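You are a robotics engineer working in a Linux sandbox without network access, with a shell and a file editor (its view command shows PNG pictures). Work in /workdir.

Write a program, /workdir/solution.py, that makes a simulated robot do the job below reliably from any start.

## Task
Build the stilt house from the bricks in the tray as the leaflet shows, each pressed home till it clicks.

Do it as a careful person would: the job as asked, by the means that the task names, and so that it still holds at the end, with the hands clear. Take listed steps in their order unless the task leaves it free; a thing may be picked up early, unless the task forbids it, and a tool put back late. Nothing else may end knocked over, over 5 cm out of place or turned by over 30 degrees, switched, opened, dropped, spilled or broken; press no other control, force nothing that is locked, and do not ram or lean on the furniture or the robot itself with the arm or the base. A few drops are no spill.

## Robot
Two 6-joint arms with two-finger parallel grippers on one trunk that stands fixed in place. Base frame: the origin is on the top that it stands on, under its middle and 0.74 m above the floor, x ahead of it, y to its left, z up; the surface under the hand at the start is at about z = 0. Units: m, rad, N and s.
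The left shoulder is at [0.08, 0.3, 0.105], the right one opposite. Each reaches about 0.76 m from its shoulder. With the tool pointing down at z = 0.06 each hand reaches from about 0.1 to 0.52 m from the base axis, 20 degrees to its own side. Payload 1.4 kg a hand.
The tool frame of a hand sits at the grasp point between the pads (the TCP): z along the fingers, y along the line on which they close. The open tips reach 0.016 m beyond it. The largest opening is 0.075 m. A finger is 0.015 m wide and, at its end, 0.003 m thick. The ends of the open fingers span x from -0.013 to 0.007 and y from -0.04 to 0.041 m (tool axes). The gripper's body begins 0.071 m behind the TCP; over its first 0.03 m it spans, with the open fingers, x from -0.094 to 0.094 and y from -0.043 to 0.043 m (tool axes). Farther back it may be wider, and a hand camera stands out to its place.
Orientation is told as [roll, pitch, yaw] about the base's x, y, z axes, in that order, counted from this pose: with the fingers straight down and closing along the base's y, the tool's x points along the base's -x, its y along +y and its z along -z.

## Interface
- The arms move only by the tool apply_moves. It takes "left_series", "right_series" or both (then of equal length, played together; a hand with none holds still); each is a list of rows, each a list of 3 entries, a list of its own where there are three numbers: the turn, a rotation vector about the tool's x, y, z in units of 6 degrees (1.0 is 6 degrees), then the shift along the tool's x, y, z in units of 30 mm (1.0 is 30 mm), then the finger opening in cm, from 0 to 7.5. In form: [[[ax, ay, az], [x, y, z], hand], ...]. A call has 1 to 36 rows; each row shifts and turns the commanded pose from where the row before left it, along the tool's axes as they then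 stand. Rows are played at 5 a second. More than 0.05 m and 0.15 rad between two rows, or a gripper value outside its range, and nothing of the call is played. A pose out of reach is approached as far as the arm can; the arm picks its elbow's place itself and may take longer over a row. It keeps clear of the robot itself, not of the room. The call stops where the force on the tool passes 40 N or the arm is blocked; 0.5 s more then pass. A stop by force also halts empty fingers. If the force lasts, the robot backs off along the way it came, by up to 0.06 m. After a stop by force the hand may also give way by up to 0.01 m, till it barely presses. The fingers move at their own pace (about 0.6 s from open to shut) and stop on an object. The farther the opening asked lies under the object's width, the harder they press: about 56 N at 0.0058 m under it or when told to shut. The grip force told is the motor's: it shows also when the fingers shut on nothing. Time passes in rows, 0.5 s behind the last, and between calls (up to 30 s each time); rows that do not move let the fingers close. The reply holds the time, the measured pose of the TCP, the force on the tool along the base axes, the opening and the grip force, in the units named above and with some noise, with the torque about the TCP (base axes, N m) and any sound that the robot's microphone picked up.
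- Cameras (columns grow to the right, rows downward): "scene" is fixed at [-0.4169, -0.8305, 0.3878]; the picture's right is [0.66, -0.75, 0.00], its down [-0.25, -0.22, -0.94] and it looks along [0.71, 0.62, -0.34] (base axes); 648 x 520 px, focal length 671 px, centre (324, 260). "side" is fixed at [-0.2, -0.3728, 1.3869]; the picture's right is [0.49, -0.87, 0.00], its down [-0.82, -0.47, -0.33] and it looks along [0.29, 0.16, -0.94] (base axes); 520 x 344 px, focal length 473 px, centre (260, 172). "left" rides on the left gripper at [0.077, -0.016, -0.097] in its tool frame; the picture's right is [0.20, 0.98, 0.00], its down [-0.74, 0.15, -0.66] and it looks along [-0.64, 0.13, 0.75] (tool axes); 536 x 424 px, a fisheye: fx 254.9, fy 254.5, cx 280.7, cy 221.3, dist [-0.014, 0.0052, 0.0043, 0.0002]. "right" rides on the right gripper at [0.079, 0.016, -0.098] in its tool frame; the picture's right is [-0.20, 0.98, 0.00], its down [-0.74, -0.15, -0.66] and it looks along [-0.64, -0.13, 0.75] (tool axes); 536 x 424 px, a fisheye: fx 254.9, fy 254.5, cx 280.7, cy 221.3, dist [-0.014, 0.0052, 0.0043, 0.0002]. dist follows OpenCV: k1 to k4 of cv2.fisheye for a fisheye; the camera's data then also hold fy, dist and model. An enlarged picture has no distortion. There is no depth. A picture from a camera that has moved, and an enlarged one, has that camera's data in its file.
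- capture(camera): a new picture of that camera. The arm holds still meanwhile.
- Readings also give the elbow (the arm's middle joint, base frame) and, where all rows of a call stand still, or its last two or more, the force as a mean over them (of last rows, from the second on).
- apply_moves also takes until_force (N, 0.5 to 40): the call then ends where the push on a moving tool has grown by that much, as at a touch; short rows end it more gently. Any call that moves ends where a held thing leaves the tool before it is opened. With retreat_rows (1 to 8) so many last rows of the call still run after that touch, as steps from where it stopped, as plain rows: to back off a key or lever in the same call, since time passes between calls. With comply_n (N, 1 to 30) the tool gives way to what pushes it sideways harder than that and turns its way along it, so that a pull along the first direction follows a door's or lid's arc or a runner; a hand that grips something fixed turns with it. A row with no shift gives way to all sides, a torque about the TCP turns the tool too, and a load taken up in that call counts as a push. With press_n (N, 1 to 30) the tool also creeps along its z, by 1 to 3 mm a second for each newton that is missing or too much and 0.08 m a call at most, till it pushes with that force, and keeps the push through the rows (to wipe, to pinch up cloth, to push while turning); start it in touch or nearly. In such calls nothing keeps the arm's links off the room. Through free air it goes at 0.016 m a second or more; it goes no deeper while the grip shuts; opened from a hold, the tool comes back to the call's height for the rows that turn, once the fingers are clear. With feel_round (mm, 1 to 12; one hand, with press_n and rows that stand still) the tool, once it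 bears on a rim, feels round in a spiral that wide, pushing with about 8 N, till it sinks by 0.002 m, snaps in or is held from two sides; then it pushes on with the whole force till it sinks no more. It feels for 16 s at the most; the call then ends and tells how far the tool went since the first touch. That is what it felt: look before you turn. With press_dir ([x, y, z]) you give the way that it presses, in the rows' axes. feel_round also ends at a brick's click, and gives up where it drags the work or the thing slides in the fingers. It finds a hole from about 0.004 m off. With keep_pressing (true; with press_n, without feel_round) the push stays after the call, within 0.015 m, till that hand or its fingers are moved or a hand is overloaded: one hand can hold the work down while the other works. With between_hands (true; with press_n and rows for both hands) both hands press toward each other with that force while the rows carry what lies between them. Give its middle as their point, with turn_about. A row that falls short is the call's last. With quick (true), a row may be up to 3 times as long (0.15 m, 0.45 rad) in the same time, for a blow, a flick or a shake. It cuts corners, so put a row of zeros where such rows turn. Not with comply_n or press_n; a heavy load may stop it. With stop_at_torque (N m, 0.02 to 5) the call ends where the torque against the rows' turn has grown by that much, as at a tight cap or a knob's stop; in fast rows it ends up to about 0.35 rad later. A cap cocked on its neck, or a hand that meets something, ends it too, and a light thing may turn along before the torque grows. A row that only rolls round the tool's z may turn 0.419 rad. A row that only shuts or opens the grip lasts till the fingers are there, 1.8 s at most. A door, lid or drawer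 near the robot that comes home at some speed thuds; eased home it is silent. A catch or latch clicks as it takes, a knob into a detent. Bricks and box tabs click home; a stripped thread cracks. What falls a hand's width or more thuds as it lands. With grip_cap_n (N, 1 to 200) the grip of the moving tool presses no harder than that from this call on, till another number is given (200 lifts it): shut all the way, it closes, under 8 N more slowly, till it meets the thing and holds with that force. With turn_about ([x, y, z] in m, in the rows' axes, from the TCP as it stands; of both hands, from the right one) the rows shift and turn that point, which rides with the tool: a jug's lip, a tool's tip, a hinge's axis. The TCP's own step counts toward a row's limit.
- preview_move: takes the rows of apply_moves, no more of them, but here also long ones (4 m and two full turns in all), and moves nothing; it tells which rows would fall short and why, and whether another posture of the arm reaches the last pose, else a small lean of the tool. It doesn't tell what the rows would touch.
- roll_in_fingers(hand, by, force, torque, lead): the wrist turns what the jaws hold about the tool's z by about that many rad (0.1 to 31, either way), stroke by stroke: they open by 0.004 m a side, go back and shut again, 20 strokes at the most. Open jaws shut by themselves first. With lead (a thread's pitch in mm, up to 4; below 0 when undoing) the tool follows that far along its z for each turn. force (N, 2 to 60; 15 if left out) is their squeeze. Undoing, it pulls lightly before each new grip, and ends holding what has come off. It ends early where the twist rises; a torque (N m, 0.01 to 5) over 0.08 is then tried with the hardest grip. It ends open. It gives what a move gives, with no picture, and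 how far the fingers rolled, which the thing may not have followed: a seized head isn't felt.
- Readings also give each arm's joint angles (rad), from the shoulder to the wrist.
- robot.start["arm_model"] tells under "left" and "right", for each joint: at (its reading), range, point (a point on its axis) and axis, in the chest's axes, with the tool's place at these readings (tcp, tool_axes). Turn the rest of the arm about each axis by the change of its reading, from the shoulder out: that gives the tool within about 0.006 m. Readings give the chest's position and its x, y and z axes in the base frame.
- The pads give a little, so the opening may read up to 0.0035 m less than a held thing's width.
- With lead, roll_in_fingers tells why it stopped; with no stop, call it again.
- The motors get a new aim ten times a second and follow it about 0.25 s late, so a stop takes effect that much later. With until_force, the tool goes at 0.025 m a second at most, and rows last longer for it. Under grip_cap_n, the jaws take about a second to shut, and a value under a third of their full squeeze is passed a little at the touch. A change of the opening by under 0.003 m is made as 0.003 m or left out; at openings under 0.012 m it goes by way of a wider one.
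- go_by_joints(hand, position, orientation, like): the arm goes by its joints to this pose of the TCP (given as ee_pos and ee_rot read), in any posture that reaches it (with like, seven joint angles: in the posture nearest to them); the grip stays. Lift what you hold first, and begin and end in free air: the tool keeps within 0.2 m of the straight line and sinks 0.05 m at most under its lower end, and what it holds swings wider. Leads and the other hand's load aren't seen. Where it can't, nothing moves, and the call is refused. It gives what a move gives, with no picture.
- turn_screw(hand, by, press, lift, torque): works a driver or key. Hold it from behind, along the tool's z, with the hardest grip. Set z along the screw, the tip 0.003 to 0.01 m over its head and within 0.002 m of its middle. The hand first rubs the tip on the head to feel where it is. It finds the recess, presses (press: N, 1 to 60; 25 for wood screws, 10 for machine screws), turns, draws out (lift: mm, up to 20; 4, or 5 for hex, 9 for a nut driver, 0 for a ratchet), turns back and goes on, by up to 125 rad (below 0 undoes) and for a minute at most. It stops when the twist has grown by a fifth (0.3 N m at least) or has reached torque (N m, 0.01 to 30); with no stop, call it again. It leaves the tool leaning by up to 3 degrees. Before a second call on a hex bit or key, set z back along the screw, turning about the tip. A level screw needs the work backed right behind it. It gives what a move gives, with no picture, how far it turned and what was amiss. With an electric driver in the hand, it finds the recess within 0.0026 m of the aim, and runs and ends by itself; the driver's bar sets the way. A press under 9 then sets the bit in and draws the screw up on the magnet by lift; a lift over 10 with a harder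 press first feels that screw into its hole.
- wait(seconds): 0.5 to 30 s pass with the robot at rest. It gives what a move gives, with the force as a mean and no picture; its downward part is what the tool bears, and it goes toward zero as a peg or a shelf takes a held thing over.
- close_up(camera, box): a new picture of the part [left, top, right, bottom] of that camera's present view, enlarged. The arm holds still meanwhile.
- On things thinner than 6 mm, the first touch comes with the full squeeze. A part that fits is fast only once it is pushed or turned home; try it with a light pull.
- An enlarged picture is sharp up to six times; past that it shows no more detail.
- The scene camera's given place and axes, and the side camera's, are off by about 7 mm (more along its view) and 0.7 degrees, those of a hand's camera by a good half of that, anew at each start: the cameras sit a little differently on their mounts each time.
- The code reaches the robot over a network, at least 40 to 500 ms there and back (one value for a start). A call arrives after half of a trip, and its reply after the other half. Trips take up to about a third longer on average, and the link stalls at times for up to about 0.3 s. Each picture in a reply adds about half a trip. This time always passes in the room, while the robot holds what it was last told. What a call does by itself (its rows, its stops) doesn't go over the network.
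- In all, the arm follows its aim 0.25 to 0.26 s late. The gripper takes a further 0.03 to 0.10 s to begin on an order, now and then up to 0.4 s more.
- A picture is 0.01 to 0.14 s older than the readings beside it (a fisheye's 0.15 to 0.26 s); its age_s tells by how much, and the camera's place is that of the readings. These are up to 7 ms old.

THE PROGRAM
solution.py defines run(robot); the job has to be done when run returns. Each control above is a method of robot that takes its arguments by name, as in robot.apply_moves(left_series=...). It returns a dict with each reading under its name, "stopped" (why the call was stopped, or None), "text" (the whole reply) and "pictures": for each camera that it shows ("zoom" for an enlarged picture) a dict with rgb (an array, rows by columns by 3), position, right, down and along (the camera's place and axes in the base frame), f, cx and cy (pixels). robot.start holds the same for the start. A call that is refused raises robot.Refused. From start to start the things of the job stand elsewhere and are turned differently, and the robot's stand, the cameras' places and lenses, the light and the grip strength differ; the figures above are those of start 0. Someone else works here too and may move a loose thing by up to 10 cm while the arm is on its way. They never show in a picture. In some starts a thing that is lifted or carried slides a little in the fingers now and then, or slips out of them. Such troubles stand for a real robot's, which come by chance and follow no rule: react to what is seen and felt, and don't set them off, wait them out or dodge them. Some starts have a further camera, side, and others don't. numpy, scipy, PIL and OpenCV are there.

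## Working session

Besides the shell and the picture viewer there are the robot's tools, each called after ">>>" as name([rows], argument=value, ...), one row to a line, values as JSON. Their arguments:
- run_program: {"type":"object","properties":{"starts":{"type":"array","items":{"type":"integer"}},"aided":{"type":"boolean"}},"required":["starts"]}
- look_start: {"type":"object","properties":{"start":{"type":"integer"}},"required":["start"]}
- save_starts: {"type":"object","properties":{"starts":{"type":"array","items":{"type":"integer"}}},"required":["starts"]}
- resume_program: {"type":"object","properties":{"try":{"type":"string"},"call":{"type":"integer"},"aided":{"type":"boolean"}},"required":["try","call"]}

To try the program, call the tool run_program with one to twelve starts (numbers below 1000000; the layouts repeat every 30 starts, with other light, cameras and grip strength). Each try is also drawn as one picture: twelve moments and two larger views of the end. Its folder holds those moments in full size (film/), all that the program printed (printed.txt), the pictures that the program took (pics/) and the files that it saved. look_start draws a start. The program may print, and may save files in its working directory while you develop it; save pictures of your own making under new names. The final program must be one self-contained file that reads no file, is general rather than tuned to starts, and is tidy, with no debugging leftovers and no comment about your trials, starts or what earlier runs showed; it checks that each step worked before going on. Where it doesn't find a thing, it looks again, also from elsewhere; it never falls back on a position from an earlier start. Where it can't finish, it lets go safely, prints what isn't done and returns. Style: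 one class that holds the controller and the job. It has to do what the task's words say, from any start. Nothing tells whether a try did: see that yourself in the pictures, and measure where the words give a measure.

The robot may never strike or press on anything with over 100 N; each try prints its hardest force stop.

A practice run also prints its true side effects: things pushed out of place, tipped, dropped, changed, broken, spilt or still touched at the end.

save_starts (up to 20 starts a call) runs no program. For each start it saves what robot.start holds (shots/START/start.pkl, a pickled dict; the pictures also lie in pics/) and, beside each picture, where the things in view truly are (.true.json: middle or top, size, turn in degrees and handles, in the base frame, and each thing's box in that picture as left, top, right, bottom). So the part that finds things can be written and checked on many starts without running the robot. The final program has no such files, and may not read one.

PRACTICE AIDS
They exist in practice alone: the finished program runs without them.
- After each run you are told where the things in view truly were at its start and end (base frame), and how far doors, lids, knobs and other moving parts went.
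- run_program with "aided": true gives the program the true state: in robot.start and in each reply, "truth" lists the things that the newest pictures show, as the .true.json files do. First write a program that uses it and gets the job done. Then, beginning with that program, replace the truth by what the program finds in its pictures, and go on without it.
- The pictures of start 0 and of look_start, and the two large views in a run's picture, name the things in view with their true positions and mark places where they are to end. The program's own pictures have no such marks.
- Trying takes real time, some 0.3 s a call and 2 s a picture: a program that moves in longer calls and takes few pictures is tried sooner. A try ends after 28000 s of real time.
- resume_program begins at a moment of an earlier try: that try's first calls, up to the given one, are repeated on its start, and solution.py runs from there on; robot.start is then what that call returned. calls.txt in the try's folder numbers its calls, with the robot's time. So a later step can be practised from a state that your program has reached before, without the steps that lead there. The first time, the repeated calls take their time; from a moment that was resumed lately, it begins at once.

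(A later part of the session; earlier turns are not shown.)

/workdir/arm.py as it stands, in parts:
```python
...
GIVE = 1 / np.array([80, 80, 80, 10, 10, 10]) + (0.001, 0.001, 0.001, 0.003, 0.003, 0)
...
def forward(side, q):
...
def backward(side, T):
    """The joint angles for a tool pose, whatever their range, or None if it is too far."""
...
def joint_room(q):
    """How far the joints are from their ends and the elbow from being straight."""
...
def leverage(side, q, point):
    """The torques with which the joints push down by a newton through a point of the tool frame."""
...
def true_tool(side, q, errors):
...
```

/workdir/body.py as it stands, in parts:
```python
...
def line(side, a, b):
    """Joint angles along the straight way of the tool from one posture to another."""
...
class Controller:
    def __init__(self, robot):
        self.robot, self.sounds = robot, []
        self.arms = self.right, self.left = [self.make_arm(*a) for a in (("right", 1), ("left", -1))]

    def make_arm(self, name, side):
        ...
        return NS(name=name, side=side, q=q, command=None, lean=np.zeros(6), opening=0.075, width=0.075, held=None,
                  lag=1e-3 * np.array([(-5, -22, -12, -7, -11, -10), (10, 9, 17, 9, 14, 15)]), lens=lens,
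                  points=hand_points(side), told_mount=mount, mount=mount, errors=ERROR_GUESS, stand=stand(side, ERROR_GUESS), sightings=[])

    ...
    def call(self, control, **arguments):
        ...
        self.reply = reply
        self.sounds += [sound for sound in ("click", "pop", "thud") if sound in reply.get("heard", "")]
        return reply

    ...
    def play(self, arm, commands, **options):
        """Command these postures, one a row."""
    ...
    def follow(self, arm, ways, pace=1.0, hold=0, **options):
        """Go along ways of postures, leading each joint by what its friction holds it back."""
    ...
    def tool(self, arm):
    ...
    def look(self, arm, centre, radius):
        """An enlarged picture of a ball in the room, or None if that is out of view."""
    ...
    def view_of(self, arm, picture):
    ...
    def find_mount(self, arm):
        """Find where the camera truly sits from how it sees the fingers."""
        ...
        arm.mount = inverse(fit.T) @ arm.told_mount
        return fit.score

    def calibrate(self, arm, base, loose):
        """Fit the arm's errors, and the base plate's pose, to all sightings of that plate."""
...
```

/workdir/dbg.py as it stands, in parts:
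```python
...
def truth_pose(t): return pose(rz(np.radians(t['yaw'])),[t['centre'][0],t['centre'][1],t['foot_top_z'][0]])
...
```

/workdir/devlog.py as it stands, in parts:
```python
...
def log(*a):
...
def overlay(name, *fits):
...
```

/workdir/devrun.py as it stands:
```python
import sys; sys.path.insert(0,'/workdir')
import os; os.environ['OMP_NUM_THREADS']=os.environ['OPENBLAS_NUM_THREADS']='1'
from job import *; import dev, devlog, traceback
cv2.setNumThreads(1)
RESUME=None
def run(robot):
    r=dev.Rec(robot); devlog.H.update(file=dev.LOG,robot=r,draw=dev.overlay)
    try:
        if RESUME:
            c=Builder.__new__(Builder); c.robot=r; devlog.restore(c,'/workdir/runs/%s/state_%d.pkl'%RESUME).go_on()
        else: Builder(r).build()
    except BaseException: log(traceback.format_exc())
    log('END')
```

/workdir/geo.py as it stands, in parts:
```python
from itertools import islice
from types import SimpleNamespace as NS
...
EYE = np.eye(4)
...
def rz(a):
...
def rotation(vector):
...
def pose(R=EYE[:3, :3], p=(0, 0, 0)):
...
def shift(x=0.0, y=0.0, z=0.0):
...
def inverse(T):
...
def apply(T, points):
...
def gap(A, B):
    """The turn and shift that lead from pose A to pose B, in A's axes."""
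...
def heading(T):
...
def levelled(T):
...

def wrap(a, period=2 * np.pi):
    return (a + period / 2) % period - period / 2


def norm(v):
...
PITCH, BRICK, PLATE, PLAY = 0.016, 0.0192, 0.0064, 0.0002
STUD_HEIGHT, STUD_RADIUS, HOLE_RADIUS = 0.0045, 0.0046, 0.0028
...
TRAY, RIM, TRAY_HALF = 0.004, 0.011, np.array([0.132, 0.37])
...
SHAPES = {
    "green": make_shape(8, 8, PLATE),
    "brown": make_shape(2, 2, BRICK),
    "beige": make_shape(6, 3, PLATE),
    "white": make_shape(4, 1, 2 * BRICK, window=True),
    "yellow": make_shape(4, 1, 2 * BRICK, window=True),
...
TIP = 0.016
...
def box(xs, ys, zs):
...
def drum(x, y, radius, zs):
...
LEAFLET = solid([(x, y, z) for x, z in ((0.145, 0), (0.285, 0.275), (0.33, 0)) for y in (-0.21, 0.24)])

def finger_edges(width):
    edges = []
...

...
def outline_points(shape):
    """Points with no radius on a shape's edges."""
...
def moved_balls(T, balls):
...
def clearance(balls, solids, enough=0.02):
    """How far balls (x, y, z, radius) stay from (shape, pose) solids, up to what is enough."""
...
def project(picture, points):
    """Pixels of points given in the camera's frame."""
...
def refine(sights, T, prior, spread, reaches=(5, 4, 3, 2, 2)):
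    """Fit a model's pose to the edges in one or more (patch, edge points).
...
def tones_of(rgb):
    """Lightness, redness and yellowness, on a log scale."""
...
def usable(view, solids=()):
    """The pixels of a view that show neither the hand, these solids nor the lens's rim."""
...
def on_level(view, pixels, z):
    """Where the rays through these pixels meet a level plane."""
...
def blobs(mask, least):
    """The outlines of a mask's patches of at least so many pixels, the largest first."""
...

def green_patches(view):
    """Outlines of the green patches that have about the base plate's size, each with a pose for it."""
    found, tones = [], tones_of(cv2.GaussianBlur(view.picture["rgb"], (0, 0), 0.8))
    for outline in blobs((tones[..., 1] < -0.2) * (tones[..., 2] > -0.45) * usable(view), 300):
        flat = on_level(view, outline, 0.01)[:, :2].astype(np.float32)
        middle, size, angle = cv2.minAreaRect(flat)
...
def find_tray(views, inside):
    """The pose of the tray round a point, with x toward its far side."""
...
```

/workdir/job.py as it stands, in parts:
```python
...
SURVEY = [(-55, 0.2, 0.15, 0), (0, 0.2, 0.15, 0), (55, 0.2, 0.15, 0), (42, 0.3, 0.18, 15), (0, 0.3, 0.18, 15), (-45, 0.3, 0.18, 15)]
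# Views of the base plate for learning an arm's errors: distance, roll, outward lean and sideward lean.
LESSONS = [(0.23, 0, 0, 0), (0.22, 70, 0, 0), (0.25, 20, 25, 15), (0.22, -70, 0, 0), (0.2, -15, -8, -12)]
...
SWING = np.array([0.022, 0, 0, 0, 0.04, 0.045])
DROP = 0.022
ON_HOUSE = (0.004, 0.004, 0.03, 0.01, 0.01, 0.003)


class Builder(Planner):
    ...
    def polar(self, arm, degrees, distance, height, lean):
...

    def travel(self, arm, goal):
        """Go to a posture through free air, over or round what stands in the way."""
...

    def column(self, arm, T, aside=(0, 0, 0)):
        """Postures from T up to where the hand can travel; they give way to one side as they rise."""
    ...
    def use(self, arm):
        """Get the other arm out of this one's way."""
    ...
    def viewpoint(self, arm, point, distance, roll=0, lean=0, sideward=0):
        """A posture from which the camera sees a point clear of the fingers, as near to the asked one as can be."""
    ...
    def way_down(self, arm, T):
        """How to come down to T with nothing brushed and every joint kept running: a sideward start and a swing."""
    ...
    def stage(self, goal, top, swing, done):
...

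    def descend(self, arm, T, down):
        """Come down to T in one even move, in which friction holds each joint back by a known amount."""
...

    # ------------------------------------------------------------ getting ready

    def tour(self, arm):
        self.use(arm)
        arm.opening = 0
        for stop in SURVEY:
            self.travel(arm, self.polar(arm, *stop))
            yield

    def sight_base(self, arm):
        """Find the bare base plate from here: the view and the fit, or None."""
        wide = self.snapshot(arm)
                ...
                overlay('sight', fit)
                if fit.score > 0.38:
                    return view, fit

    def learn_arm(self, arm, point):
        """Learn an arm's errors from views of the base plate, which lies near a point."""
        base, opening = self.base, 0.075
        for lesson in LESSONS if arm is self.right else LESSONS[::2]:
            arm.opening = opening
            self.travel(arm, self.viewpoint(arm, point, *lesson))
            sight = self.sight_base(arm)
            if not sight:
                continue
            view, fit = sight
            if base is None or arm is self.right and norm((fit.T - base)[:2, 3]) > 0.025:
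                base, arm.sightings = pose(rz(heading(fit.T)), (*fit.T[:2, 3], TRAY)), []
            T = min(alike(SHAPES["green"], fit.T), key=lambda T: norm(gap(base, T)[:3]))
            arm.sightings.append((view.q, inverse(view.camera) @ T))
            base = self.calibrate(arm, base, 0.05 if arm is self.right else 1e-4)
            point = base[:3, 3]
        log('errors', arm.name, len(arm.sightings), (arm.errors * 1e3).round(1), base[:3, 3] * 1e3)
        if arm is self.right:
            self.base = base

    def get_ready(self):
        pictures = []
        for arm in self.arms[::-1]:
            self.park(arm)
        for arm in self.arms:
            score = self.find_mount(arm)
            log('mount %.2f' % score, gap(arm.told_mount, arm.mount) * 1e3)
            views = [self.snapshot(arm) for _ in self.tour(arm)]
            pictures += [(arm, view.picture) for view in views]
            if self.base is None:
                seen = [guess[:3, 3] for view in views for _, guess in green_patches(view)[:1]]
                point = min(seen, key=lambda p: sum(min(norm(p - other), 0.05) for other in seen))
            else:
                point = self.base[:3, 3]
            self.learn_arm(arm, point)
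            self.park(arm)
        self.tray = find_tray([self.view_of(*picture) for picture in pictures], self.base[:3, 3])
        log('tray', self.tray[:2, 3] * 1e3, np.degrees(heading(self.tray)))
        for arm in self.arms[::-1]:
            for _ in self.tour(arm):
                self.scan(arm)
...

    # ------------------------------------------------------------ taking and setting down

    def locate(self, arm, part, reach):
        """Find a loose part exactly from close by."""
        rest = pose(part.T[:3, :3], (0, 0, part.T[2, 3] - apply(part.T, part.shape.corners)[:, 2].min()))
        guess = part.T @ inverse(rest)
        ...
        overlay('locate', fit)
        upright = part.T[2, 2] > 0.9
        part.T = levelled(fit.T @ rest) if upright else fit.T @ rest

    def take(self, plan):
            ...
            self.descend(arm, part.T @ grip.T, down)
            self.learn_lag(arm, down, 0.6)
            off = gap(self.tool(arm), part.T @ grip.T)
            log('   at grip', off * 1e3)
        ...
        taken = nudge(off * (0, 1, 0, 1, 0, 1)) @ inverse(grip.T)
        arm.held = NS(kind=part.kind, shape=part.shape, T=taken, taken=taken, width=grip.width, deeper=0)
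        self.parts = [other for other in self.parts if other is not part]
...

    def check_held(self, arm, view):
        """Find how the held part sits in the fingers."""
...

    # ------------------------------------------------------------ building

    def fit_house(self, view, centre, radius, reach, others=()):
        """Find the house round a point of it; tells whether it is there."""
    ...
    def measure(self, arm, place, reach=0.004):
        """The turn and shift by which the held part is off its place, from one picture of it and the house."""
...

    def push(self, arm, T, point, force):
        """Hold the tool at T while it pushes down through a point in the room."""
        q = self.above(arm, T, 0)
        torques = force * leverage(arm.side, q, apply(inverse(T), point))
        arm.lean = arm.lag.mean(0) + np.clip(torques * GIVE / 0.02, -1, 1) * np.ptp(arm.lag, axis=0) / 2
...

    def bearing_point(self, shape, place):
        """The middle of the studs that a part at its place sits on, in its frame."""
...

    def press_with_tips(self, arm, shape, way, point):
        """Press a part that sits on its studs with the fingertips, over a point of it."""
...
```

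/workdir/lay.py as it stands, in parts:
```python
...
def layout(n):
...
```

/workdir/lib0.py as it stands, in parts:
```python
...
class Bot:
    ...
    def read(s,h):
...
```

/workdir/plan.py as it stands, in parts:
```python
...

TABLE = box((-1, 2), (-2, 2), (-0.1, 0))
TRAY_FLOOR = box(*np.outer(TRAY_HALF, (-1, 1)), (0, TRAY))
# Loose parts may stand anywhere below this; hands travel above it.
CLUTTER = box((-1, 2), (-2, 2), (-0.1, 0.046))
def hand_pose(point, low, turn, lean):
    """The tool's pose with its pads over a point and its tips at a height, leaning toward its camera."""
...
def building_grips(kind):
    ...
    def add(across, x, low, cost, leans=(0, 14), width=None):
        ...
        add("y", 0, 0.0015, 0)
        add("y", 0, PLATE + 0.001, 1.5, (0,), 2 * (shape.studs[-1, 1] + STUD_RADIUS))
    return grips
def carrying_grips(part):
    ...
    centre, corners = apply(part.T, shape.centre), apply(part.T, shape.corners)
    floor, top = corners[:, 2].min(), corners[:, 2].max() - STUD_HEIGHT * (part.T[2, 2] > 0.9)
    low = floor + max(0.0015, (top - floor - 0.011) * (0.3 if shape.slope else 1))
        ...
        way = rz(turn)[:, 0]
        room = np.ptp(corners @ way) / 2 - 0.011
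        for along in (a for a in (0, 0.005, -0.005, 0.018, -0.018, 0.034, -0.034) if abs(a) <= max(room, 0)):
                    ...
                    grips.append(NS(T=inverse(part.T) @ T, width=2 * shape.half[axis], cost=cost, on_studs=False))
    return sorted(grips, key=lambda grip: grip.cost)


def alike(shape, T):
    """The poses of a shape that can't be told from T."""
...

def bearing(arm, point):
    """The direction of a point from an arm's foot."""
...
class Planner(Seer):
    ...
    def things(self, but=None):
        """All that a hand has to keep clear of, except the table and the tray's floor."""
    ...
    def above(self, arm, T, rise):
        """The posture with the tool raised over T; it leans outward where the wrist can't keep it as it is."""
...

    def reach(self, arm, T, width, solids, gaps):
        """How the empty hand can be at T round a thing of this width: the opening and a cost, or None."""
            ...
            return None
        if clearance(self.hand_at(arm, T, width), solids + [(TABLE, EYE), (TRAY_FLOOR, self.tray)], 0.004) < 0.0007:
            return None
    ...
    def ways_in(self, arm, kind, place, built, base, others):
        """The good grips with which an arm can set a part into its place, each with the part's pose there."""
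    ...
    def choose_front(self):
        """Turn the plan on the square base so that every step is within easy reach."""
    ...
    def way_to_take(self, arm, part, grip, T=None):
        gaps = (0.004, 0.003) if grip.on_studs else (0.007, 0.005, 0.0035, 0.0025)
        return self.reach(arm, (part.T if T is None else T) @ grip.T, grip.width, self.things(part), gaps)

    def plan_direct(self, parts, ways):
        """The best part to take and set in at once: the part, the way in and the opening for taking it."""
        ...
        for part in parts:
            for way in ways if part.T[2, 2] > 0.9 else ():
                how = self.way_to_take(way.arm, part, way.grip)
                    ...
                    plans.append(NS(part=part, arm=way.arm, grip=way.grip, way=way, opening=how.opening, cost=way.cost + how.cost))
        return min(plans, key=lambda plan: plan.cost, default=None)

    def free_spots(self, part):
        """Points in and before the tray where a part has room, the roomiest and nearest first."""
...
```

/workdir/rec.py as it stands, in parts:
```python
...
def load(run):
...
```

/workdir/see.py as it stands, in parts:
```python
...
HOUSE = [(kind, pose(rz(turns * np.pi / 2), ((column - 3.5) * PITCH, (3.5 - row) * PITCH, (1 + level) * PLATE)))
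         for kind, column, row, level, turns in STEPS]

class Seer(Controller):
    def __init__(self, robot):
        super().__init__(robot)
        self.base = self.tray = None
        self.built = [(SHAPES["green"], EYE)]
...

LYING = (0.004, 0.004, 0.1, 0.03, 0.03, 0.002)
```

```bash
cd /workdir && python3 - <<'E'
def edit(name,*pairs):
    s=open(name).read()
    for a,b in pairs:
        if isinstance(a,tuple):
            i=s.index(a[0]); j=s.index(a[1],i) if a[1] else len(s); s=s[:i]+b+s[j:]
        else:
            assert s.count(a)==1,(name,a,s.count(a)); s=s.replace(a,b)
    open(name,'w').write(s)
open('ed.py','w').write('''def edit(name,*pairs):
    s=open(name).read()
    for a,b in pairs:
        if isinstance(a,tuple):
            i=s.index(a[0]); j=s.index(a[1],i) if a[1] else len(s); s=s[:i]+b+s[j:]
        else:
            assert s.count(a)==1,(name,a,s.count(a)); s=s.replace(a,b)
    open(name,'w').write(s)
''')
edit('body.py',
 ("self.robot, self.sounds = robot, []","self.robot, self.sounds, self.random = robot, [], np.random.default_rng(0)"),
 ("(10, 9, 17, 9, 14, 15)]), lens=lens,","(6, 15, 14, 9, 13, 12)]), skid=np.zeros(6), lens=lens,"),
 ("(-5, -22, -12, -7, -11, -10)","(-5, -22, -12, -11, -11, -11)"),
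 ('("click", "pop", "thud")','("click", "pop")'))
edit('plan.py',
 (('TABLE = box','# Loose parts'),'TABLE = box((-1, 2), (-2, 2), (-0.1, 0))\n'),
 ('add("y", 0, PLATE + 0.001, 1.5','add("y", 0, PLATE + 0.0016, 1.5'),
 (('        room = np.ptp(corners @ way)','    return sorted(grips, key'),'''        room = max(0, np.ptp(corners @ way) / 2 - 0.01)
        for along in {a for a in (0, 0.005, -0.005, 0.018, -0.018, room, -room) if abs(a) <= room}:
            for lean in (0, 15, -15, 30, -25, 44) if upright(part.T) else (38, 44, 50, -32, -38, -44):
                for flip in (0, np.pi):
                    T = hand_pose(centre + along * way, 0.0015 + floor if shape.slope and axis == 0 else low, turn + flip, np.radians(lean))
                    cost = 25 * abs(along) + abs(lean) / 40 + 0.3 * (shape.half[axis] > 0.03) + 0.5 * (shape.slope and axis == 0)
                    grips.append(NS(T=inverse(part.T) @ T, width=2 * shape.half[axis], cost=cost, on_studs=False))
'''),
 ("STUD_HEIGHT * (part.T[2, 2] > 0.9)","STUD_HEIGHT * upright(part.T)"),
 ('def alike(shape, T):','''def better_rests(part, grip):
    """The poses over the origin in which a part in this grip can be let go, to end upright or nearer to it."""
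    if upright(part.T):
        return [EYE]
    axis, poses = grip.T[:3, 1], []
    for rest in (T for rest in part.shape.rests for T in alike(part.shape, rest)):
        if rest[2, 2] > part.T[2, 2] + 0.5 and abs(rest[2, :3] @ axis) < 0.1:
            for short in (0, 0.2, -0.2):
                T = rest @ pose(rotation(short * axis))
                T = shift(*-apply(T, part.shape.centre)[:2], -lowest(part.shape, T)) @ T
                if -(T @ grip.T)[2, 2] > 0.55 and apply(T @ grip.T, [(-0.094, 0, -0.046), (0.1, 0, -0.085)])[:, 2].min() > 0.004:
                    poses.append(T)
                    break
    return poses


def alike(shape, T):'''),
 ('''    def reach(self, arm, T, width, solids, gaps):''','''    def reach(self, arm, T, width, solids, gaps, floor=0):'''),
 ("solids + [(TABLE, EYE), (TRAY_FLOOR, self.tray)], 0.004)","solids + [(TABLE, shift(z=floor))], 0.004)"),
 ('''        gaps = (0.004, 0.003) if grip.on_studs else (0.007, 0.005, 0.0035, 0.0025)
        return self.reach(arm, (part.T if T is None else T) @ grip.T, grip.width, self.things(part), gaps)''',
  '''        T, gaps = part.T if T is None else T, (0.004, 0.003) if grip.on_studs else (0.007, 0.005, 0.0035, 0.0025)
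        return self.reach(arm, T @ grip.T, grip.width, self.things(part), gaps, lowest(part.shape, T))'''),
 ("for way in ways if part.T[2, 2] > 0.9 else ():","for way in ways if upright(part.T) else ():"),
 (('    def free_spots',None),'''    def free_spots(self, part, shunned):
        """Points in and before the tray where a part has room, the roomiest and nearest first."""
        solids, spots = self.things(part), []
        for point in apply(self.tray, [(x, y, 0) for x in np.arange(-0.25, 0.12, 0.02) for y in np.arange(-0.35, 0.36, 0.02)]):
            point[2] = self.floor(point)
            room = clearance(np.array([np.r_[point[:2], point[2] + 0.002, 0]]), solids, 0.09)
            room = min(room, clearance(np.array([np.r_[point[:2], TRAY + 0.002, 0.025]]), self.house() + shunned, 0.09))
            if room > part.shape.half.min() + 0.008 and point[0] > 0.11:
                spots.append((norm(point - part.T[:3, 3]) * 2 - 20 * min(room - norm(part.shape.half), 0.02) + 0.3 * (point[2] == 0), point))
        return [point for _, point in sorted(spots, key=lambda spot: spot[0])]

    def ways_to_carry(self, part):
        """The best few ways for each arm to take a part up, each with a pose in which it can be let go."""
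        takes = []
        for arm in self.arms:
            found = (NS(arm=arm, grip=grip, rest=rest, opening=how.opening, cost=grip.cost + how.cost + 0.5 * (arm is self.left) - 3 * rest[2, 2])
                     for grip in carrying_grips(part) for rest in better_rests(part, grip)
                     for how in [self.way_to_take(arm, part, grip)] if how)
            takes += islice(found, 8)
        return sorted(takes, key=lambda take: take.cost)

    def plan_move(self, part, takes, ways=(), shunned=()):
        """How to set a part down elsewhere, if need be so that one of these ways in can take it from there."""
        outline, solids, plans = outline_points(part.shape), self.things(part), []
        for point in self.free_spots(part, list(shunned)) if takes else ():
            for turn in np.arange(0, 2 * np.pi, np.pi / 6):
                spot = pose(rz(turn), point)
                handy = [take for take in takes if joint_room(backward(take.arm.side, spot @ take.rest @ take.grip.T)) > 0.05]
                if not handy or ways and not any(joint_room(backward(way.arm.side, spot @ way.grip.T)) > 0.1 for way in ways):
                    continue
                if clearance(moved_balls(spot @ handy[0].rest, outline), solids) < 0.009:
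                    continue
                after = [way.cost + how.cost for way in ways[:4] for how in [self.way_to_take(way.arm, part, way.grip, spot)] if how]
                for take in handy if after or not ways else ():
                    there = self.way_to_take(take.arm, part, take.grip, spot @ take.rest)
                    if there:
                        plans.append(NS(part=part, arm=take.arm, grip=take.grip, way=None, opening=take.opening, spot=spot @ take.rest,
                                        release=there.opening, cost=take.cost + there.cost + min(after, default=0)))
                        break
            if len(plans) > 15:
                break
        return cheapest(plans)

    def ways_for(self, kind, place):
        return (self.ways_in(self.right, kind, place, self.built, self.base, self.loose())
                or self.ways_in(self.left, kind, place, self.built, self.base, self.loose()))

    def plan_step(self, kind, place):
        """What to do next for a step: set a part in, or else set it down where and as it can be taken better."""
        ways, parts = self.ways_for(kind, place), [part for part in self.parts if part.kind == kind]
        return ways and (self.plan_direct(parts, ways)
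                         or cheapest(self.plan_move(part, self.ways_to_carry(part), ways) for part in parts if upright(part.T))
                         or cheapest(self.plan_move(part, self.ways_to_carry(part)) for part in parts if not upright(part.T)))

    def plan_clearing(self, kind, place):
        """How to move a part that stands in the way of a step."""
        points = [part.T[:3, 3] for part in self.parts if part.kind == kind]
        if points and not self.ways_for(kind, place):
            points = [(self.base @ place)[:3, 3]]
        pairs = [(norm((part.T[:3, 3] - point)[:2]) - norm(part.shape.half), part, point) for part in self.parts for point in points]
        for away, part, point in sorted(pairs, key=lambda pair: pair[0]):
            if away < 0.09 and norm(part.T[:3, 3] - point) > 0:
                plan = self.plan_move(part, self.ways_to_carry(part), shunned=[(drum(*point[:2], 0.08, (0, 0.1)), EYE)])
                if plan:
                    return plan
'''),
 ('''        return min(plans, key=lambda plan: plan.cost, default=None)

    def free_spots''','''        return cheapest(plans)

    def free_spots'''),
 ('def bearing(arm','''def cheapest(plans):
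    return min(filter(None, plans), key=lambda plan: plan.cost, default=None)


def bearing(arm'''))
edit('geo.py',('def wrap(a, period=2 * np.pi):\n    return (a + period / 2) % period - period / 2\n','def upright(T):\n    return T[2, 2] > 0.96\n'),
 ('def finger_edges(width):','def lowest(shape, T):\n    return apply(T, shape.corners)[:, 2].min()\n\n\ndef finger_edges(width):'))
edit('see.py',("\nLYING = (0.004, 0.004, 0.1, 0.03, 0.03, 0.002)\n",""),("\n\n\nclass Seer","\nLYING = (0.004, 0.004, 0.1, 0.03, 0.03, 0.002)\n\n\nclass Seer"))
E
grep -n "wrap(" *.py | head -3; cat > t18.py <<'E'
from plan import *; from lay import layout; from dbg import truth_pose
import pickle,time,sys
np.set_printoptions(precision=2,suppress=True,linewidth=200)
def world(n,C=Planner):
    c=C(NS(start=pickle.load(open(f'shots/{n}/start.pkl','rb')))); L=layout(n)
    for t in L:
        k=t['name'].split()[0]
        if k=='green': c.base=truth_pose(t)
        else:
            S=SHAPES[k]; T=truth_pose(t)
            if t['tilt']>5: T=pose(rz(np.radians(t['yaw'])),(*t['centre'][:2],0))@S.rests[2]
            c.parts.append(NS(kind=k,shape=S,T=T,score=1))
    P=np.vstack([apply(T,s.corners) for s,T in c.loose()+c.house() if T[2,3]>.002 and T[2,2]>.9]); Q=np.vstack([apply(T,s.corners) for s,T in c.loose() if T[2,3]<.002]+[np.array([[9,9,9.]])])
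    a=np.radians(45 if n==24 else 0); R=rz(a); l=P@R; q=Q@R; best=None
    for x in np.arange(l[:,0].max()-TRAY_HALF[0]+.003,l[:,0].min()+TRAY_HALF[0],.002):
        for y in np.arange(l[:,1].max()-TRAY_HALF[1]+.003,l[:,1].min()+TRAY_HALF[1],.002):
            m=min((TRAY_HALF-np.abs(l[:,:2]-(x,y))).min(),(np.abs(q[:,:2]-(x,y))-TRAY_HALF).max(1).min())
            if best is None or m>best[0]: best=(m,x,y)
    c.tray=pose(R)@shift(*best[1:]); c.margin=best[0]; return c
def settle(shape,T):
    rest=max((R for r in shape.rests for R in alike(shape,r)),key=lambda R:R[2,:3]@T[2,:3])
    return levelled(shift(z=lowest(shape,T)-(T@inverse(rest))[2,3])@T@inverse(rest))@rest
if __name__=='__main__':
  for n in map(int,sys.argv[1:]):
    c=world(n); t=time.process_time(); c.choose_front(); out=[]
    for kind,place in HOUSE:
        for _ in range(6):
            m=c.plan_step(kind,place) or c.plan_clearing(kind,place)
            if not m: out.append(kind.upper()+'!'); break
            if m.way: out.append('%s%s %.1f'%(kind[:3],'L'*(m.arm is c.left),m.cost)); c.parts=[p for p in c.parts if p is not m.part]; break
            out.append(m.arm.name[0].upper()+('' if m.part.kind==kind else '('+m.part.kind+')')+('>' if upright(m.part.T) else '^%.2f'%m.spot[2,2])); m.part.T=settle(m.part.shape,m.spot)
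        c.built.append((SHAPES[kind],place))
    print(n,'%.0fs m%.0f f%.0f'%(time.process_time()-t,c.margin*1e3,np.degrees(heading(c.base))),' '.join(out),flush=True)
E
export OMP_NUM_THREADS=1; python3 t18.py 19 24 26 & python3 t18.py 27 0 8; wait
```

```text
off.py:27:            k=np.round(wrap(heading(T)-heading(base))/(np.pi/2)); a.sightings.append((q,X@pose(rz(-k*np.pi/2))))
t11.py:8:        base0=pose(rz(heading(tr)+np.round(wrap(heading(base0)-heading(tr))/(np.pi/2))*np.pi/2),tr[:3,3])
t11.py:11:            k=np.round(wrap(heading(true_tool(a,q)@a.mount@X)-heading(base0))/(np.pi/2)); S2.append((q,X@pose(rz(-k*np.pi/2))))
19 4s m13 f-160 bro 2.0 bro 2.1 bro 2.1 bro 2.2 bei 1.8 bei 5.2 whi 1.7 whi 4.1 yel 2.5 L^0.98 yel 2.6 red 1.7 red 1.8 bla 2.5 R> gre 4.2 blu 3.0
27 8s m7 f-115 bro 2.2 bro 2.2 bro 2.2 L> bro 2.6 bei 1.9 L(red)> BEIGE! whi 2.0 whi 2.1 L> yel 2.3 L> yel 2.6 R> red 2.3 L> red 2.0 bla 2.5 R> gre 4.1 L> blu 3.2
24 5s m15 f-51 bro 2.1 bro 2.5 bro 3.0 BROWN! bei 1.8 R(grey)> R(red)> BEIGE! whi 1.9 whi 2.3 yel 2.2 yel 2.8 red 2.0 red 2.6 R> bla 2.3 R> gre 4.3 blu 3.0
0 4s m14 f-103 bro 2.3 bro 2.2 bro 2.3 bro 2.3 bei 1.8 R> bei 4.8 whi 1.9 whi 2.0 yel 2.3 L> yel 2.4 red 1.9 red 1.8 bla 2.2 R> gre 4.3 blu 3.1
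26 4s m6 f-112 bro 2.2 bro 2.2 bro 2.3 bro 2.5 bei 1.7 R> bei 4.8 whi 1.8 whi 2.0 yel 2.3 R> yel 2.5 R> red 1.9 red 1.8 BLACK! gre 4.0 blu 3.5
8 3s m15 f-109 bro 2.2 bro 2.2 bro 2.4 bro 2.7 bei 1.7 bei 4.7 whi 1.9 whi 2.5 yel 2.1 yel 2.4 red 3.0 L> red 2.1 bla 2.2 gre 4.4 blu 3.2
```

```bash
cd /workdir && python3 - <<'E'
from ed import edit
edit('job.py',
 (('    def travel','    def column'),'''    def routes(self, arm, goal):
        """Postures by which to go from here to a goal, the simplest first."""
        def raised(q, rise):
            return [self.above(arm, true_tool(arm.side, q, arm.errors), rise)] if rise else []

        ends, near = (arm.q, goal), self.polar(arm, 0, 0.19, 0.17, 5)
        for rise, draw_in in ((0, 0), (0.025, 0), (0.05, 0), (0.08, 0), (0, 1), (0.04, 1), (0.12, 0), (0.08, 1)):
            a, b = (raised(q, rise) + [np.r_[q[0], near[1:5], q[5]]] * draw_in for q in ends)
            yield a + b[::-1]
        for i in range(400):
            a, b = (raised(q, 0.03 * (i % 2)) for q in ends)
            via = self.random.uniform(np.minimum(*ends), np.maximum(*ends)) + self.random.normal(0, 0.15 + i / 1500, 6)
            if joint_room(via) > 0.03:
                yield a + [via] + b

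    def travel(self, arm, goal):
        """Go to a posture through free air, over or round what stands in the way."""
        solids = self.things() + [(CLUTTER, EYE)]
        need = min(0.009, self.room(arm, arm.q, solids), self.room(arm, goal, solids)) - 0.0015
        for route in self.routes(arm, goal):
            ways = list(map(sweep, [arm.q] + route, route + [goal]))
            if all(self.room(arm, q, solids) > need for way in [route] + ways for q in way):
                return self.follow(arm, ways, hold=1)
        raise RuntimeError("there is no free way")

'''),
 (('    def descend','    # ------------------------------------------------------------ getting ready'),'''    def descend(self, arm, T, down, skid=0):
        """Come down to T in one even move, in which friction holds each joint back by a known amount."""
        down.goal, top = self.above(arm, T, 0), self.above(arm, T, DROP)
        self.follow(arm, [line(arm.side, arm.q, top + down.swing)], pace=0.6)
        down.joints = (down.goal > top + down.swing).astype(int), range(6)
        arm.lean = arm.lag[down.joints] + skid
        self.play(arm, [self.stage(down.goal, top, down.swing, done) + arm.lean * (1 if done else 0.7)
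                        for done in (0, 0.3, 0.6, 0.82, 0.95, 1, 1)])

    def learn_lag(self, arm, down):
        """Learn from a descent through free air how far each joint stays behind."""
        arm.lag[down.joints] = np.clip(arm.lag[down.joints] + 0.5 * (down.goal - arm.q), -0.04, 0.04)

    def learn_skid(self, arm, down):
        """Learn from a descent that ended on the studs how far to the side it landed."""
        reached = forward(arm.side, arm.q)
        reached[2, 3] = forward(arm.side, down.goal)[2, 3]
        arm.skid = np.clip(arm.skid + 0.5 * (down.goal - backward(arm.side, reached)), -0.02, 0.02)

    def push(self, arm, T, point, force):
        """Hold the tool at T while it pushes down through a point in the room."""
        q = self.above(arm, T, 0)
        lead = force * leverage(arm.side, q, apply(inverse(T), point)) * GIVE
        arm.lean = arm.lag.mean(0) + np.clip(lead / 0.02, -1, 1) * np.ptp(arm.lag, axis=0) / 2
        self.play(arm, [*np.linspace(arm.command, q + lead + arm.lean, 4)[1:], q + lead + arm.lean])
        log('   push', force, self.reply.get('heard'), self.reply[arm.name + '_ft_force'], self.reply[arm.name + '_torque'], 'tilt', gap(T, self.tool(arm)) * 1e3)
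        return self.reply[arm.name + "_ft_force"][2]

'''),
 (('    def learn_arm','    # ------------------------------------------------------------ taking'),'''    def learn_arm(self, arm, point):
        """Learn an arm's errors from views of the base plate, which lies near a point."""
        base, arm.opening, arm.sightings = self.base, 0.075, []
        for lesson in LESSONS if arm is self.right else LESSONS[::2]:
            with suppress(RuntimeError):
                self.travel(arm, self.viewpoint(arm, point, *lesson))
                view, fit = self.sight_base(arm)
                if base is None or arm is self.right and norm((fit.T - base)[:2, 3]) > 0.025:
                    base, arm.sightings = pose(rz(heading(fit.T)), (*fit.T[:2, 3], TRAY)), []
                T = min(alike(SHAPES["green"], fit.T), key=lambda T: norm(gap(base, T)[:3]))
                arm.sightings.append((view.q, inverse(view.camera) @ T))
                base = self.calibrate(arm, base, 0.05 if arm is self.right else 1e-4)
                point = base[:3, 3]
        log('errors', arm.name, len(arm.sightings), (arm.errors * 1e3).round(1), point * 1e3)
        if arm is self.right:
            self.base = base

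    def find_house(self, arm):
        """Look for the house from above, round where it was."""
        for distance, roll in ((0.24, 0), (0.3, 50), (0.34, -50)):
            with suppress(RuntimeError):
                self.travel(arm, self.viewpoint(arm, self.base[:3, 3], distance, roll))
                view, held = self.snapshot(arm), self.carried(arm)
                green = np.argwhere(greens(view, held + [(LEAFLET, self.tray)] * (self.tray is not None)))
                points = np.vstack([on_level(view, np.vstack([green, (0, 0)])[:, ::-1], 0.01), self.base[:3, 3] + 0.1])[:, :2]
                points = points[norm(points - self.base[:2, 3]) < 0.21]
                middle = cv2.minAreaRect(points.astype(np.float32))[0]
                view = self.look(arm, (*middle, 0.02), 0.14) or view
                turns = np.arange(0, 2 * np.pi / (1 if self.built[1:] else 4), np.radians(3))
                fit = self.fit(view, self.built, pose(rz(heading(self.base)), (*middle, TRAY)), ON_HOUSE, 0.03, turns, held)
                log('   house %.2f' % fit.score, gap(self.base, fit.T) * 1e3)
                overlay('house', fit)
                if fit.score > 0.35:
                    self.base = levelled(fit.T)
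                    return
        raise RuntimeError("the house can't be found")

    def look_round(self, arms, stops):
        for arm in arms:
            for _ in self.tour(arm, stops):
                self.scan(arm)
        log('parts', [(p.kind, *(p.T[:2, 3] * 1e3).round().astype(int).tolist(), round(float(p.score), 2), round(float(p.T[2, 2]))) for p in self.parts])

    def get_ready(self):
        pictures = []
        for arm in self.arms[::-1]:
            self.use(arm)
            for stop in SURVEY:
                self.travel(arm, self.polar(arm, *stop))
                if self.find_mount(arm) > 0.5:
                    break
            pictures += [(arm, self.snapshot(arm).picture) for _ in self.tour(arm, SURVEY)]
        seen = [guess[:3, 3] for picture in pictures for _, guess in green_patches(self.view_of(*picture))[:1]]
        for point in sorted(seen, key=lambda p: sum(min(norm(p - other), 0.05) for other in seen)):
            if len(self.right.sightings) < 3:
                self.learn_arm(self.right, point)
        if self.base is None:
            raise RuntimeError("the base plate can't be found")
        self.tray = find_tray([self.view_of(*picture) for picture in pictures], self.base[:3, 3])
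        for _ in range(3):
            point = self.base[:3, 3]
            self.use(self.left)
            self.learn_arm(self.left, point)
            self.use(self.right)
            self.find_house(self.right)
            if norm(self.base[:3, 3] - point) < 0.008:
                break
        self.tray = find_tray([self.view_of(*picture) for picture in pictures], self.base[:3, 3])
        log('tray', self.tray[:2, 3] * 1e3, np.degrees(heading(self.tray)))
        self.look_round(self.arms[::-1], SURVEY)
        self.choose_front()

'''),
 ('''    def tour(self, arm):
        self.use(arm)
        arm.opening = 0
        for stop in SURVEY:
            self.travel(arm, self.polar(arm, *stop))
            yield
''','''    def tour(self, arm, stops):
        """Go to each of these poses for looking round that can be reached."""
        self.use(arm)
        arm.opening = 0
        for stop in stops:
            with suppress(RuntimeError):
                self.travel(arm, self.polar(arm, *stop))
                yield
'''),
 ('''the view and the fit, or None."""''','''the view and the fit."""'''),
 ('''                if fit.score > 0.38:
                    return view, fit
''','''                if fit.score > 0.38:
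                    return view, fit
        raise RuntimeError("the base plate can't be seen")
'''),
 ("rest = pose(part.T[:3, :3], (0, 0, part.T[2, 3] - apply(part.T, part.shape.corners)[:, 2].min()))","rest = pose(part.T[:3, :3], (0, 0, part.T[2, 3] - lowest(part.shape, part.T)))"),
 ('''        upright = part.T[2, 2] > 0.9
        part.T = levelled(fit.T @ rest) if upright else fit.T @ rest''','''        part.T = levelled(fit.T @ rest) if upright(part.T) else fit.T @ rest'''),
 ("self.learn_lag(arm, down, 0.6)\n            off = gap","self.learn_lag(arm, down)\n            off = gap"),
 ('''        arm.held = NS(kind=part.kind, shape=part.shape, T=taken, taken=taken, width=grip.width, deeper=0)''',
  '''        arm.held = NS(part=part, kind=part.kind, shape=part.shape, T=taken, taken=taken, width=grip.width, deeper=0)'''),
 (('    def check_held','    # ------------------------------------------------------------ building'),'''    def holds(self, arm):
        return bool(arm.held) and abs(arm.width + 0.001 - arm.held.width) < 0.003

    def carried(self, arm):
        return [(arm.held.shape, self.tool(arm) @ arm.held.T)] if arm.held else []

    def check_held(self, arm, view):
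        """Find how the held part sits in the fingers."""
        held = arm.held
        if not self.holds(arm):
            raise RuntimeError(f"the {held.kind} part has slipped out")
        roll = 0.03 if held.shape.window else 0.004
        fit = self.fit(view, [(held.shape, held.taken)], view.tool, (roll, 0.1, 0.01, 0.01, 0.002, 0.01), 0.008, others=self.house())
        if fit.score < 0.2:
            raise RuntimeError(f"the {held.kind} part can't be seen in the fingers")
        slid = gap(view.tool, fit.T)
        if abs(slid[1]) < 0.035:
            fit.T = refine([(fit.patch, fit.edges)], fit.T, view.tool, (roll / 2, 0.001, 0.003, 0.01, 0.002, 0.01), (2, 2)).T
        held.T = inverse(view.tool) @ fit.T @ held.taken
        ray = apply(held.T, held.shape.centre) - arm.mount[:3, 3]
        held.T = shift(*ray / ray[2] * held.deeper) @ held.T
        fit.slid = np.r_[slid[:3], gap(view.tool, fit.T)[3:]]
        return fit

    def set_down(self, plan):
        arm, held = plan.arm, plan.arm.held
        self.travel(arm, self.column(arm, plan.spot @ inverse(held.T))[-1])
        with suppress(RuntimeError):
            fit = self.check_held(arm, self.look(arm, apply(self.tool(arm) @ held.T, held.shape.centre), 0.07))
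            log('   held %.2f' % fit.score, fit.slid * 1e3)
            overlay('held', fit)
        if not self.holds(arm):
            raise RuntimeError(f"the {held.kind} part has slipped out")
        T = shift(z=-0.0015) @ plan.spot @ inverse(held.T)
        self.descend(arm, T, self.way_down(arm, T))
        self.grip(arm, plan.release)
        held.part.T, arm.held = settled(held.shape, plan.spot), None
        self.parts.append(held.part)
        self.rise(arm)

'''),
 (('    def push(self, arm, T, point, force):\n        """Hold the tool at T while it pushes down through a point in the room."""\n        q = self.above(arm, T, 0)\n        torques','    def bearing_point'),''),
 (('    def press_with_tips',None),'''    def press_held(self, arm, place):
        """Push the held part home with growing force, for as long as it stays over its studs."""
        base, held = self.base, arm.held
        T, seat = base @ place @ shift(z=0.001) @ inverse(held.T), apply(base @ place, self.bearing_point(held.shape, place))
        for force in FORCES:
            felt = self.push(arm, T, seat, force)
            if "click" in self.sounds or felt > HARDEST:
                break
            off = self.measure(arm, place)
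            if force > FORCES[0] and off[5] > 0.003 and norm(off[3:5]) > 0.0005:
                break
        self.push(arm, T, seat, 0)
        self.base = base

    def press_with_tips(self, arm, shape, way, point):
        """Press a part that sits on its studs with the fingertips, over a point of it."""
        R = way.grip.T[:3, :3]
        top = (0.003, 0, 0.0175) if shape is SHAPES["red"] else (*(shape.studs.mean(0) if shape.slope else point[:2]), shape.height + STUD_HEIGHT)
        T = self.base @ way.place @ pose(R, top - TIP * R[:, 2]) @ shift(z=-0.003)
        self.grip(arm, 0 if shape.window and abs(R[1, 1]) > 0.5 else 0.013)
        self.descend(arm, T, self.way_down(arm, T))
        self.sounds = []
        for force in FORCES[1:]:
            if self.push(arm, T, apply(self.base @ way.place, top), force) > HARDEST or self.sounds:
                break
        self.push(arm, T, apply(self.base @ way.place, top), 0)
        self.rise(arm)

    def inspect(self, arm, shape, place):
        """How high a part that has been let go stands over its place; it is far if it isn't there."""
        centre, radius = apply(self.base @ place, shape.centre), max(0.06, norm(shape.half) + 0.025)
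        view = self.look(arm, centre, radius + 0.015)
        house = self.fit_house(view, centre, radius, 0.007)
        fit = self.fit(view, [(shape, EYE)], self.base @ place, (0.01, 0.01, 0.005, 0.001, 0.001, 0.003), 0.004, others=self.house()[:-1])
        log('   inspect %.2f %.2f' % (fit.score, house.score), gap(self.base @ place, fit.T) * 1e3, 'house', house.moved)
        overlay('inspect', fit, house)
        return gap(self.base @ place, fit.T)[5] if fit.score > 0.3 else 1.0

    def insert(self, way):
        """Set the held part on its studs, anew till it is over them, and push it in."""
        arm, held = way.arm, way.arm.held

        def tool_at(height):
            return self.base @ way.place @ shift(z=height) @ inverse(held.T)

        down, span = self.way_down(arm, tool_at(0.0023)), norm(held.shape.studs).max()
        self.travel(arm, self.column(arm, tool_at(0.0023), down.aside)[-1])
        self.measure(arm, way.place, 0.012)
        self.descend(arm, tool_at(0.009), down)
        self.learn_lag(arm, down)
        self.measure(arm, way.place)
        self.sounds, arm.skid = [], 0.6 * arm.skid
        for tries in range(16):
            self.descend(arm, tool_at(0.0023), down, arm.skid)
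            off = self.measure(arm, way.place)
            self.learn_skid(arm, down)
            if "click" in self.sounds or off[5] < 0.003 or norm(off[3:5]) + abs(off[2]) * span < 0.0009 + 0.0002 * max(0, tries - 3):
                self.press_held(arm, way.place)
                if "click" in self.sounds:
                    return
                off = self.measure(arm, way.place)
                if off[5] < 0.0012:
                    return
                if off[5] > 0.0033:
                    held.deeper = np.clip(held.deeper + 0.7 * (off[5] - 0.0043), -0.001, 0.001)
        raise RuntimeError(f"the {held.kind} part doesn't go in")

    def set_in(self, way):
        arm, held = way.arm, way.arm.held
        point = self.bearing_point(held.shape, way.place)
        self.insert(way)
        self.grip(arm, way.opening)
        arm.held = None
        self.built.append((held.shape, way.place))
        self.rise(arm)
        for _ in range(3):
            height = self.inspect(arm, held.shape, way.place)
            if self.sounds == ["click"] or height > 0.005:
                break
            self.press_with_tips(arm, held.shape, way, point)
        self.base = levelled(self.base)
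        log('SET', held.kind, self.sounds, height)
        if self.sounds != ["click"] and height > 0.0015:
            self.built.pop()
            raise RuntimeError(f"the {held.kind} part hasn't stayed in its place")

    def put_away(self, arm):
        """Set the held part down at a free spot."""
        held = arm.held
        held.part.T = self.tool(arm) @ held.T
        grip = NS(T=inverse(held.T), width=held.width, on_studs=False)
        rest = settled(held.shape, held.part.T)
        rest = shift(*-apply(rest, held.shape.centre)[:2], -lowest(held.shape, rest)) @ rest
        plan = self.plan_move(held.part, [NS(arm=arm, grip=grip, rest=rest, opening=0, cost=0)])
        if not plan:
            raise RuntimeError("there is no room to set a part down")
        self.set_down(plan)

    def recover(self, arm):
        """After a failed step: get the hand clear and empty, and see how things stand where it was."""
        point = self.tool(arm)[:3, 3] * (1, 1, 0)
        if not self.holds(arm):
            arm.held = None
        if self.room(arm, arm.q, self.things() + [(CLUTTER, EYE)]) < 0.006:
            self.rise(arm)
        with suppress(RuntimeError):
            self.find_house(arm)
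        if arm.held:
            self.put_away(arm)
        arm.opening = 0
        for roll in (0, 60):
            self.travel(arm, self.viewpoint(arm, point, 0.2, roll))
            self.scan(arm)

    def add(self, kind, place):
        """Try, again and again, to get one part into its place; tells whether it is there."""
        searches, arm, failed = [SURVEY, FAR_SURVEY, SURVEY], self.right, False
        for _ in range(14):
            try:
                if failed or arm.held:
                    failed = False
                    self.recover(arm)
                plan = self.plan_step(kind, place) or len(searches) < 3 and self.plan_clearing(kind, place)
                log('PLAN', kind, plan and (plan.part.kind, plan.arm.name, 'direct' if plan.way else plan.spot[:2, 3] * 1e3, plan.part.T[:2, 3] * 1e3, round(plan.cost, 1), 'lean %.0f' % np.degrees(np.arccos(-plan.grip.T[2, 2]))))
                if plan:
                    arm = plan.arm
                    self.take(plan)
                    if plan.way:
                        self.set_in(plan.way)
                        return True
                    self.set_down(plan)
                elif searches:
                    self.look_round(self.arms[::-1], searches.pop(0))
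                else:
                    break
            except (RuntimeError, self.robot.Refused) as trouble:
                log('TROUBLE', trouble, self.reply['stopped'], self.reply.get('heard'))
                failed = True
        return False

    def finish(self):
        """Leave both hands empty and clear of the work."""
        for arm in self.arms:
            for step in [self.recover] * 2 * self.holds(arm) + [self.park]:
                with suppress(RuntimeError, self.robot.Refused):
                    step(arm)

    def build(self):
        try:
            self.get_ready()
        except (RuntimeError, self.robot.Refused) as trouble:
            print("The house isn't begun:", trouble)
            return self.finish()
        self.go_on()

    def go_on(self):
        for kind, place in HOUSE[len(self.built) - 1:]:
            log('STEP', len(self.built), self)
            if not self.add(kind, place):
                break
        self.finish()
        left_over = [kind for kind, _ in HOUSE[len(self.built) - 1:]]
        print("Not built in: " + ", ".join(left_over) if left_over else "The house is built.")
'''),
 ("# Views of the base","FAR_SURVEY = [(bearing, 0.42, 0.2, 38) for bearing in (-60, -30, 0, 30)] + [(85, 0.18, 0.16, 0), (-95, 0.2, 0.16, 0)]\n# Views of the base"),
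 ("DROP = 0.022\n","DROP = 0.022\nFORCES, HARDEST = (6, 12, 18, 24, 29, 33), 33.5\n"),
)
edit('geo.py',("from itertools","from contextlib import suppress\nfrom itertools"),
 ('def finger_edges(width):','''def alike(shape, T):
    """The poses of a shape that can't be told from T."""
    return [T @ pose(rz(2 * np.pi * k / shape.turns)) for k in range(shape.turns)]


def settled(shape, T):
    """The pose in which a shape comes to rest when it is let go at T."""
    rest = max((R for rest in shape.rests for R in alike(shape, rest)), key=lambda R: R[2, :3] @ T[2, :3])
    return pose(rz(heading(T @ inverse(rest))), (*apply(T, shape.centre)[:2], lowest(shape, T))) @ rest


def finger_edges(width):'''),
 ('''def green_patches(view):
    """Outlines of the green patches that have about the base plate's size, each with a pose for it."""
    found, tones = [], tones_of(cv2.GaussianBlur(view.picture["rgb"], (0, 0), 0.8))
    for outline in blobs((tones[..., 1] < -0.2) * (tones[..., 2] > -0.45) * usable(view), 300):
''','''def greens(view, solids=()):
    tones = tones_of(cv2.GaussianBlur(view.picture["rgb"], (0, 0), 0.8))
    return (tones[..., 1] < -0.2) * (tones[..., 2] > -0.45) * usable(view, solids)


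def green_patches(view):
    """Outlines of the green patches that have about the base plate's size, each with a pose for it."""
    found = []
    for outline in blobs(greens(view), 300):
'''))
edit('plan.py',(('def alike(shape, T):','def cheapest'),''))
edit('job.py',(("                green = np.argwhere","                view = self.look(arm, (*middle"),'''                green = blobs(greens(view, held + [(LEAFLET, self.tray)]), 100) + [project(view.picture, (0, 0, 1))[None]]
                points = on_level(view, np.vstack(green), 0.01)[:, :2]
                middle = cv2.minAreaRect(points[norm(points - self.base[:2, 3]) < 0.21].astype(np.float32))[0]
'''))
edit('body.py',("        return fit.score\n","        log('mount %.2f' % fit.score, gap(arm.told_mount, arm.mount) * 1e3)\n        return fit.score\n"))
edit('devlog.py',("    same =","    c.__dict__.setdefault('random', geo.np.random.default_rng(0))\n    for a in c.arms: a.__dict__.setdefault('skid', geo.np.zeros(6))\n    same ="))
E
sed -i '/^def settle/,+2d; s/settle(/settled(/' t18.py; cp devrun.py solution.py; grep -h "^.\{13\}mount" runs/01[345]*/log.txt | cut -c1-60; python3 -c "import job"; python3 t18.py 19
```

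```text
19 4s m13 f-160 bro 2.0 bro 2.1 bro 2.1 bro 2.2 bei 1.8 bei 5.2 whi 1.7 whi 4.1 yel 2.5 L^0.98 yel 2.6 red 1.7 red 1.8 bla 2.5 R> gre 4.2 blu 3.0
```

```bash
cd /workdir && python3 - <<'E'
from ed import edit
edit('job.py',(("                green = blobs(greens","                view = self.look(arm, (*middle"),'''                green = [on_level(view, outline, 0.01)[:, :2] for outline in blobs(greens(view, held + [(LEAFLET, self.tray)]), 100)]
                green = [points for points in green if norm(points.mean(0) - self.base[:2, 3]) < 0.18]
                middle = cv2.minAreaRect(np.vstack(green).astype(np.float32))[0] if green else self.base[:2, 3]
'''))
E
grep -h " mount " runs/01[345]*/log.txt | cut -c1-30 | tr '\n' ' '; python3 -c "import job"
```

```text
  10   11   1 mount 0.77 [ 5.8   44   51   2 mount 0.82 [  4.   10   12   1 mount 0.73 [ 9.6   44   55   2 mount 0.73 [11.9   10   11   1 mount 0.78 [ 5.8   44   51   3 mount 0.82 [  4.   10   12   1 mount 0.73 [ 9.7   44   56   2 mount 0.73 [11.8   10   14   1 mount 0.78 [ 7.8   44   65   2 mount 0.77 [ 5.3 
```

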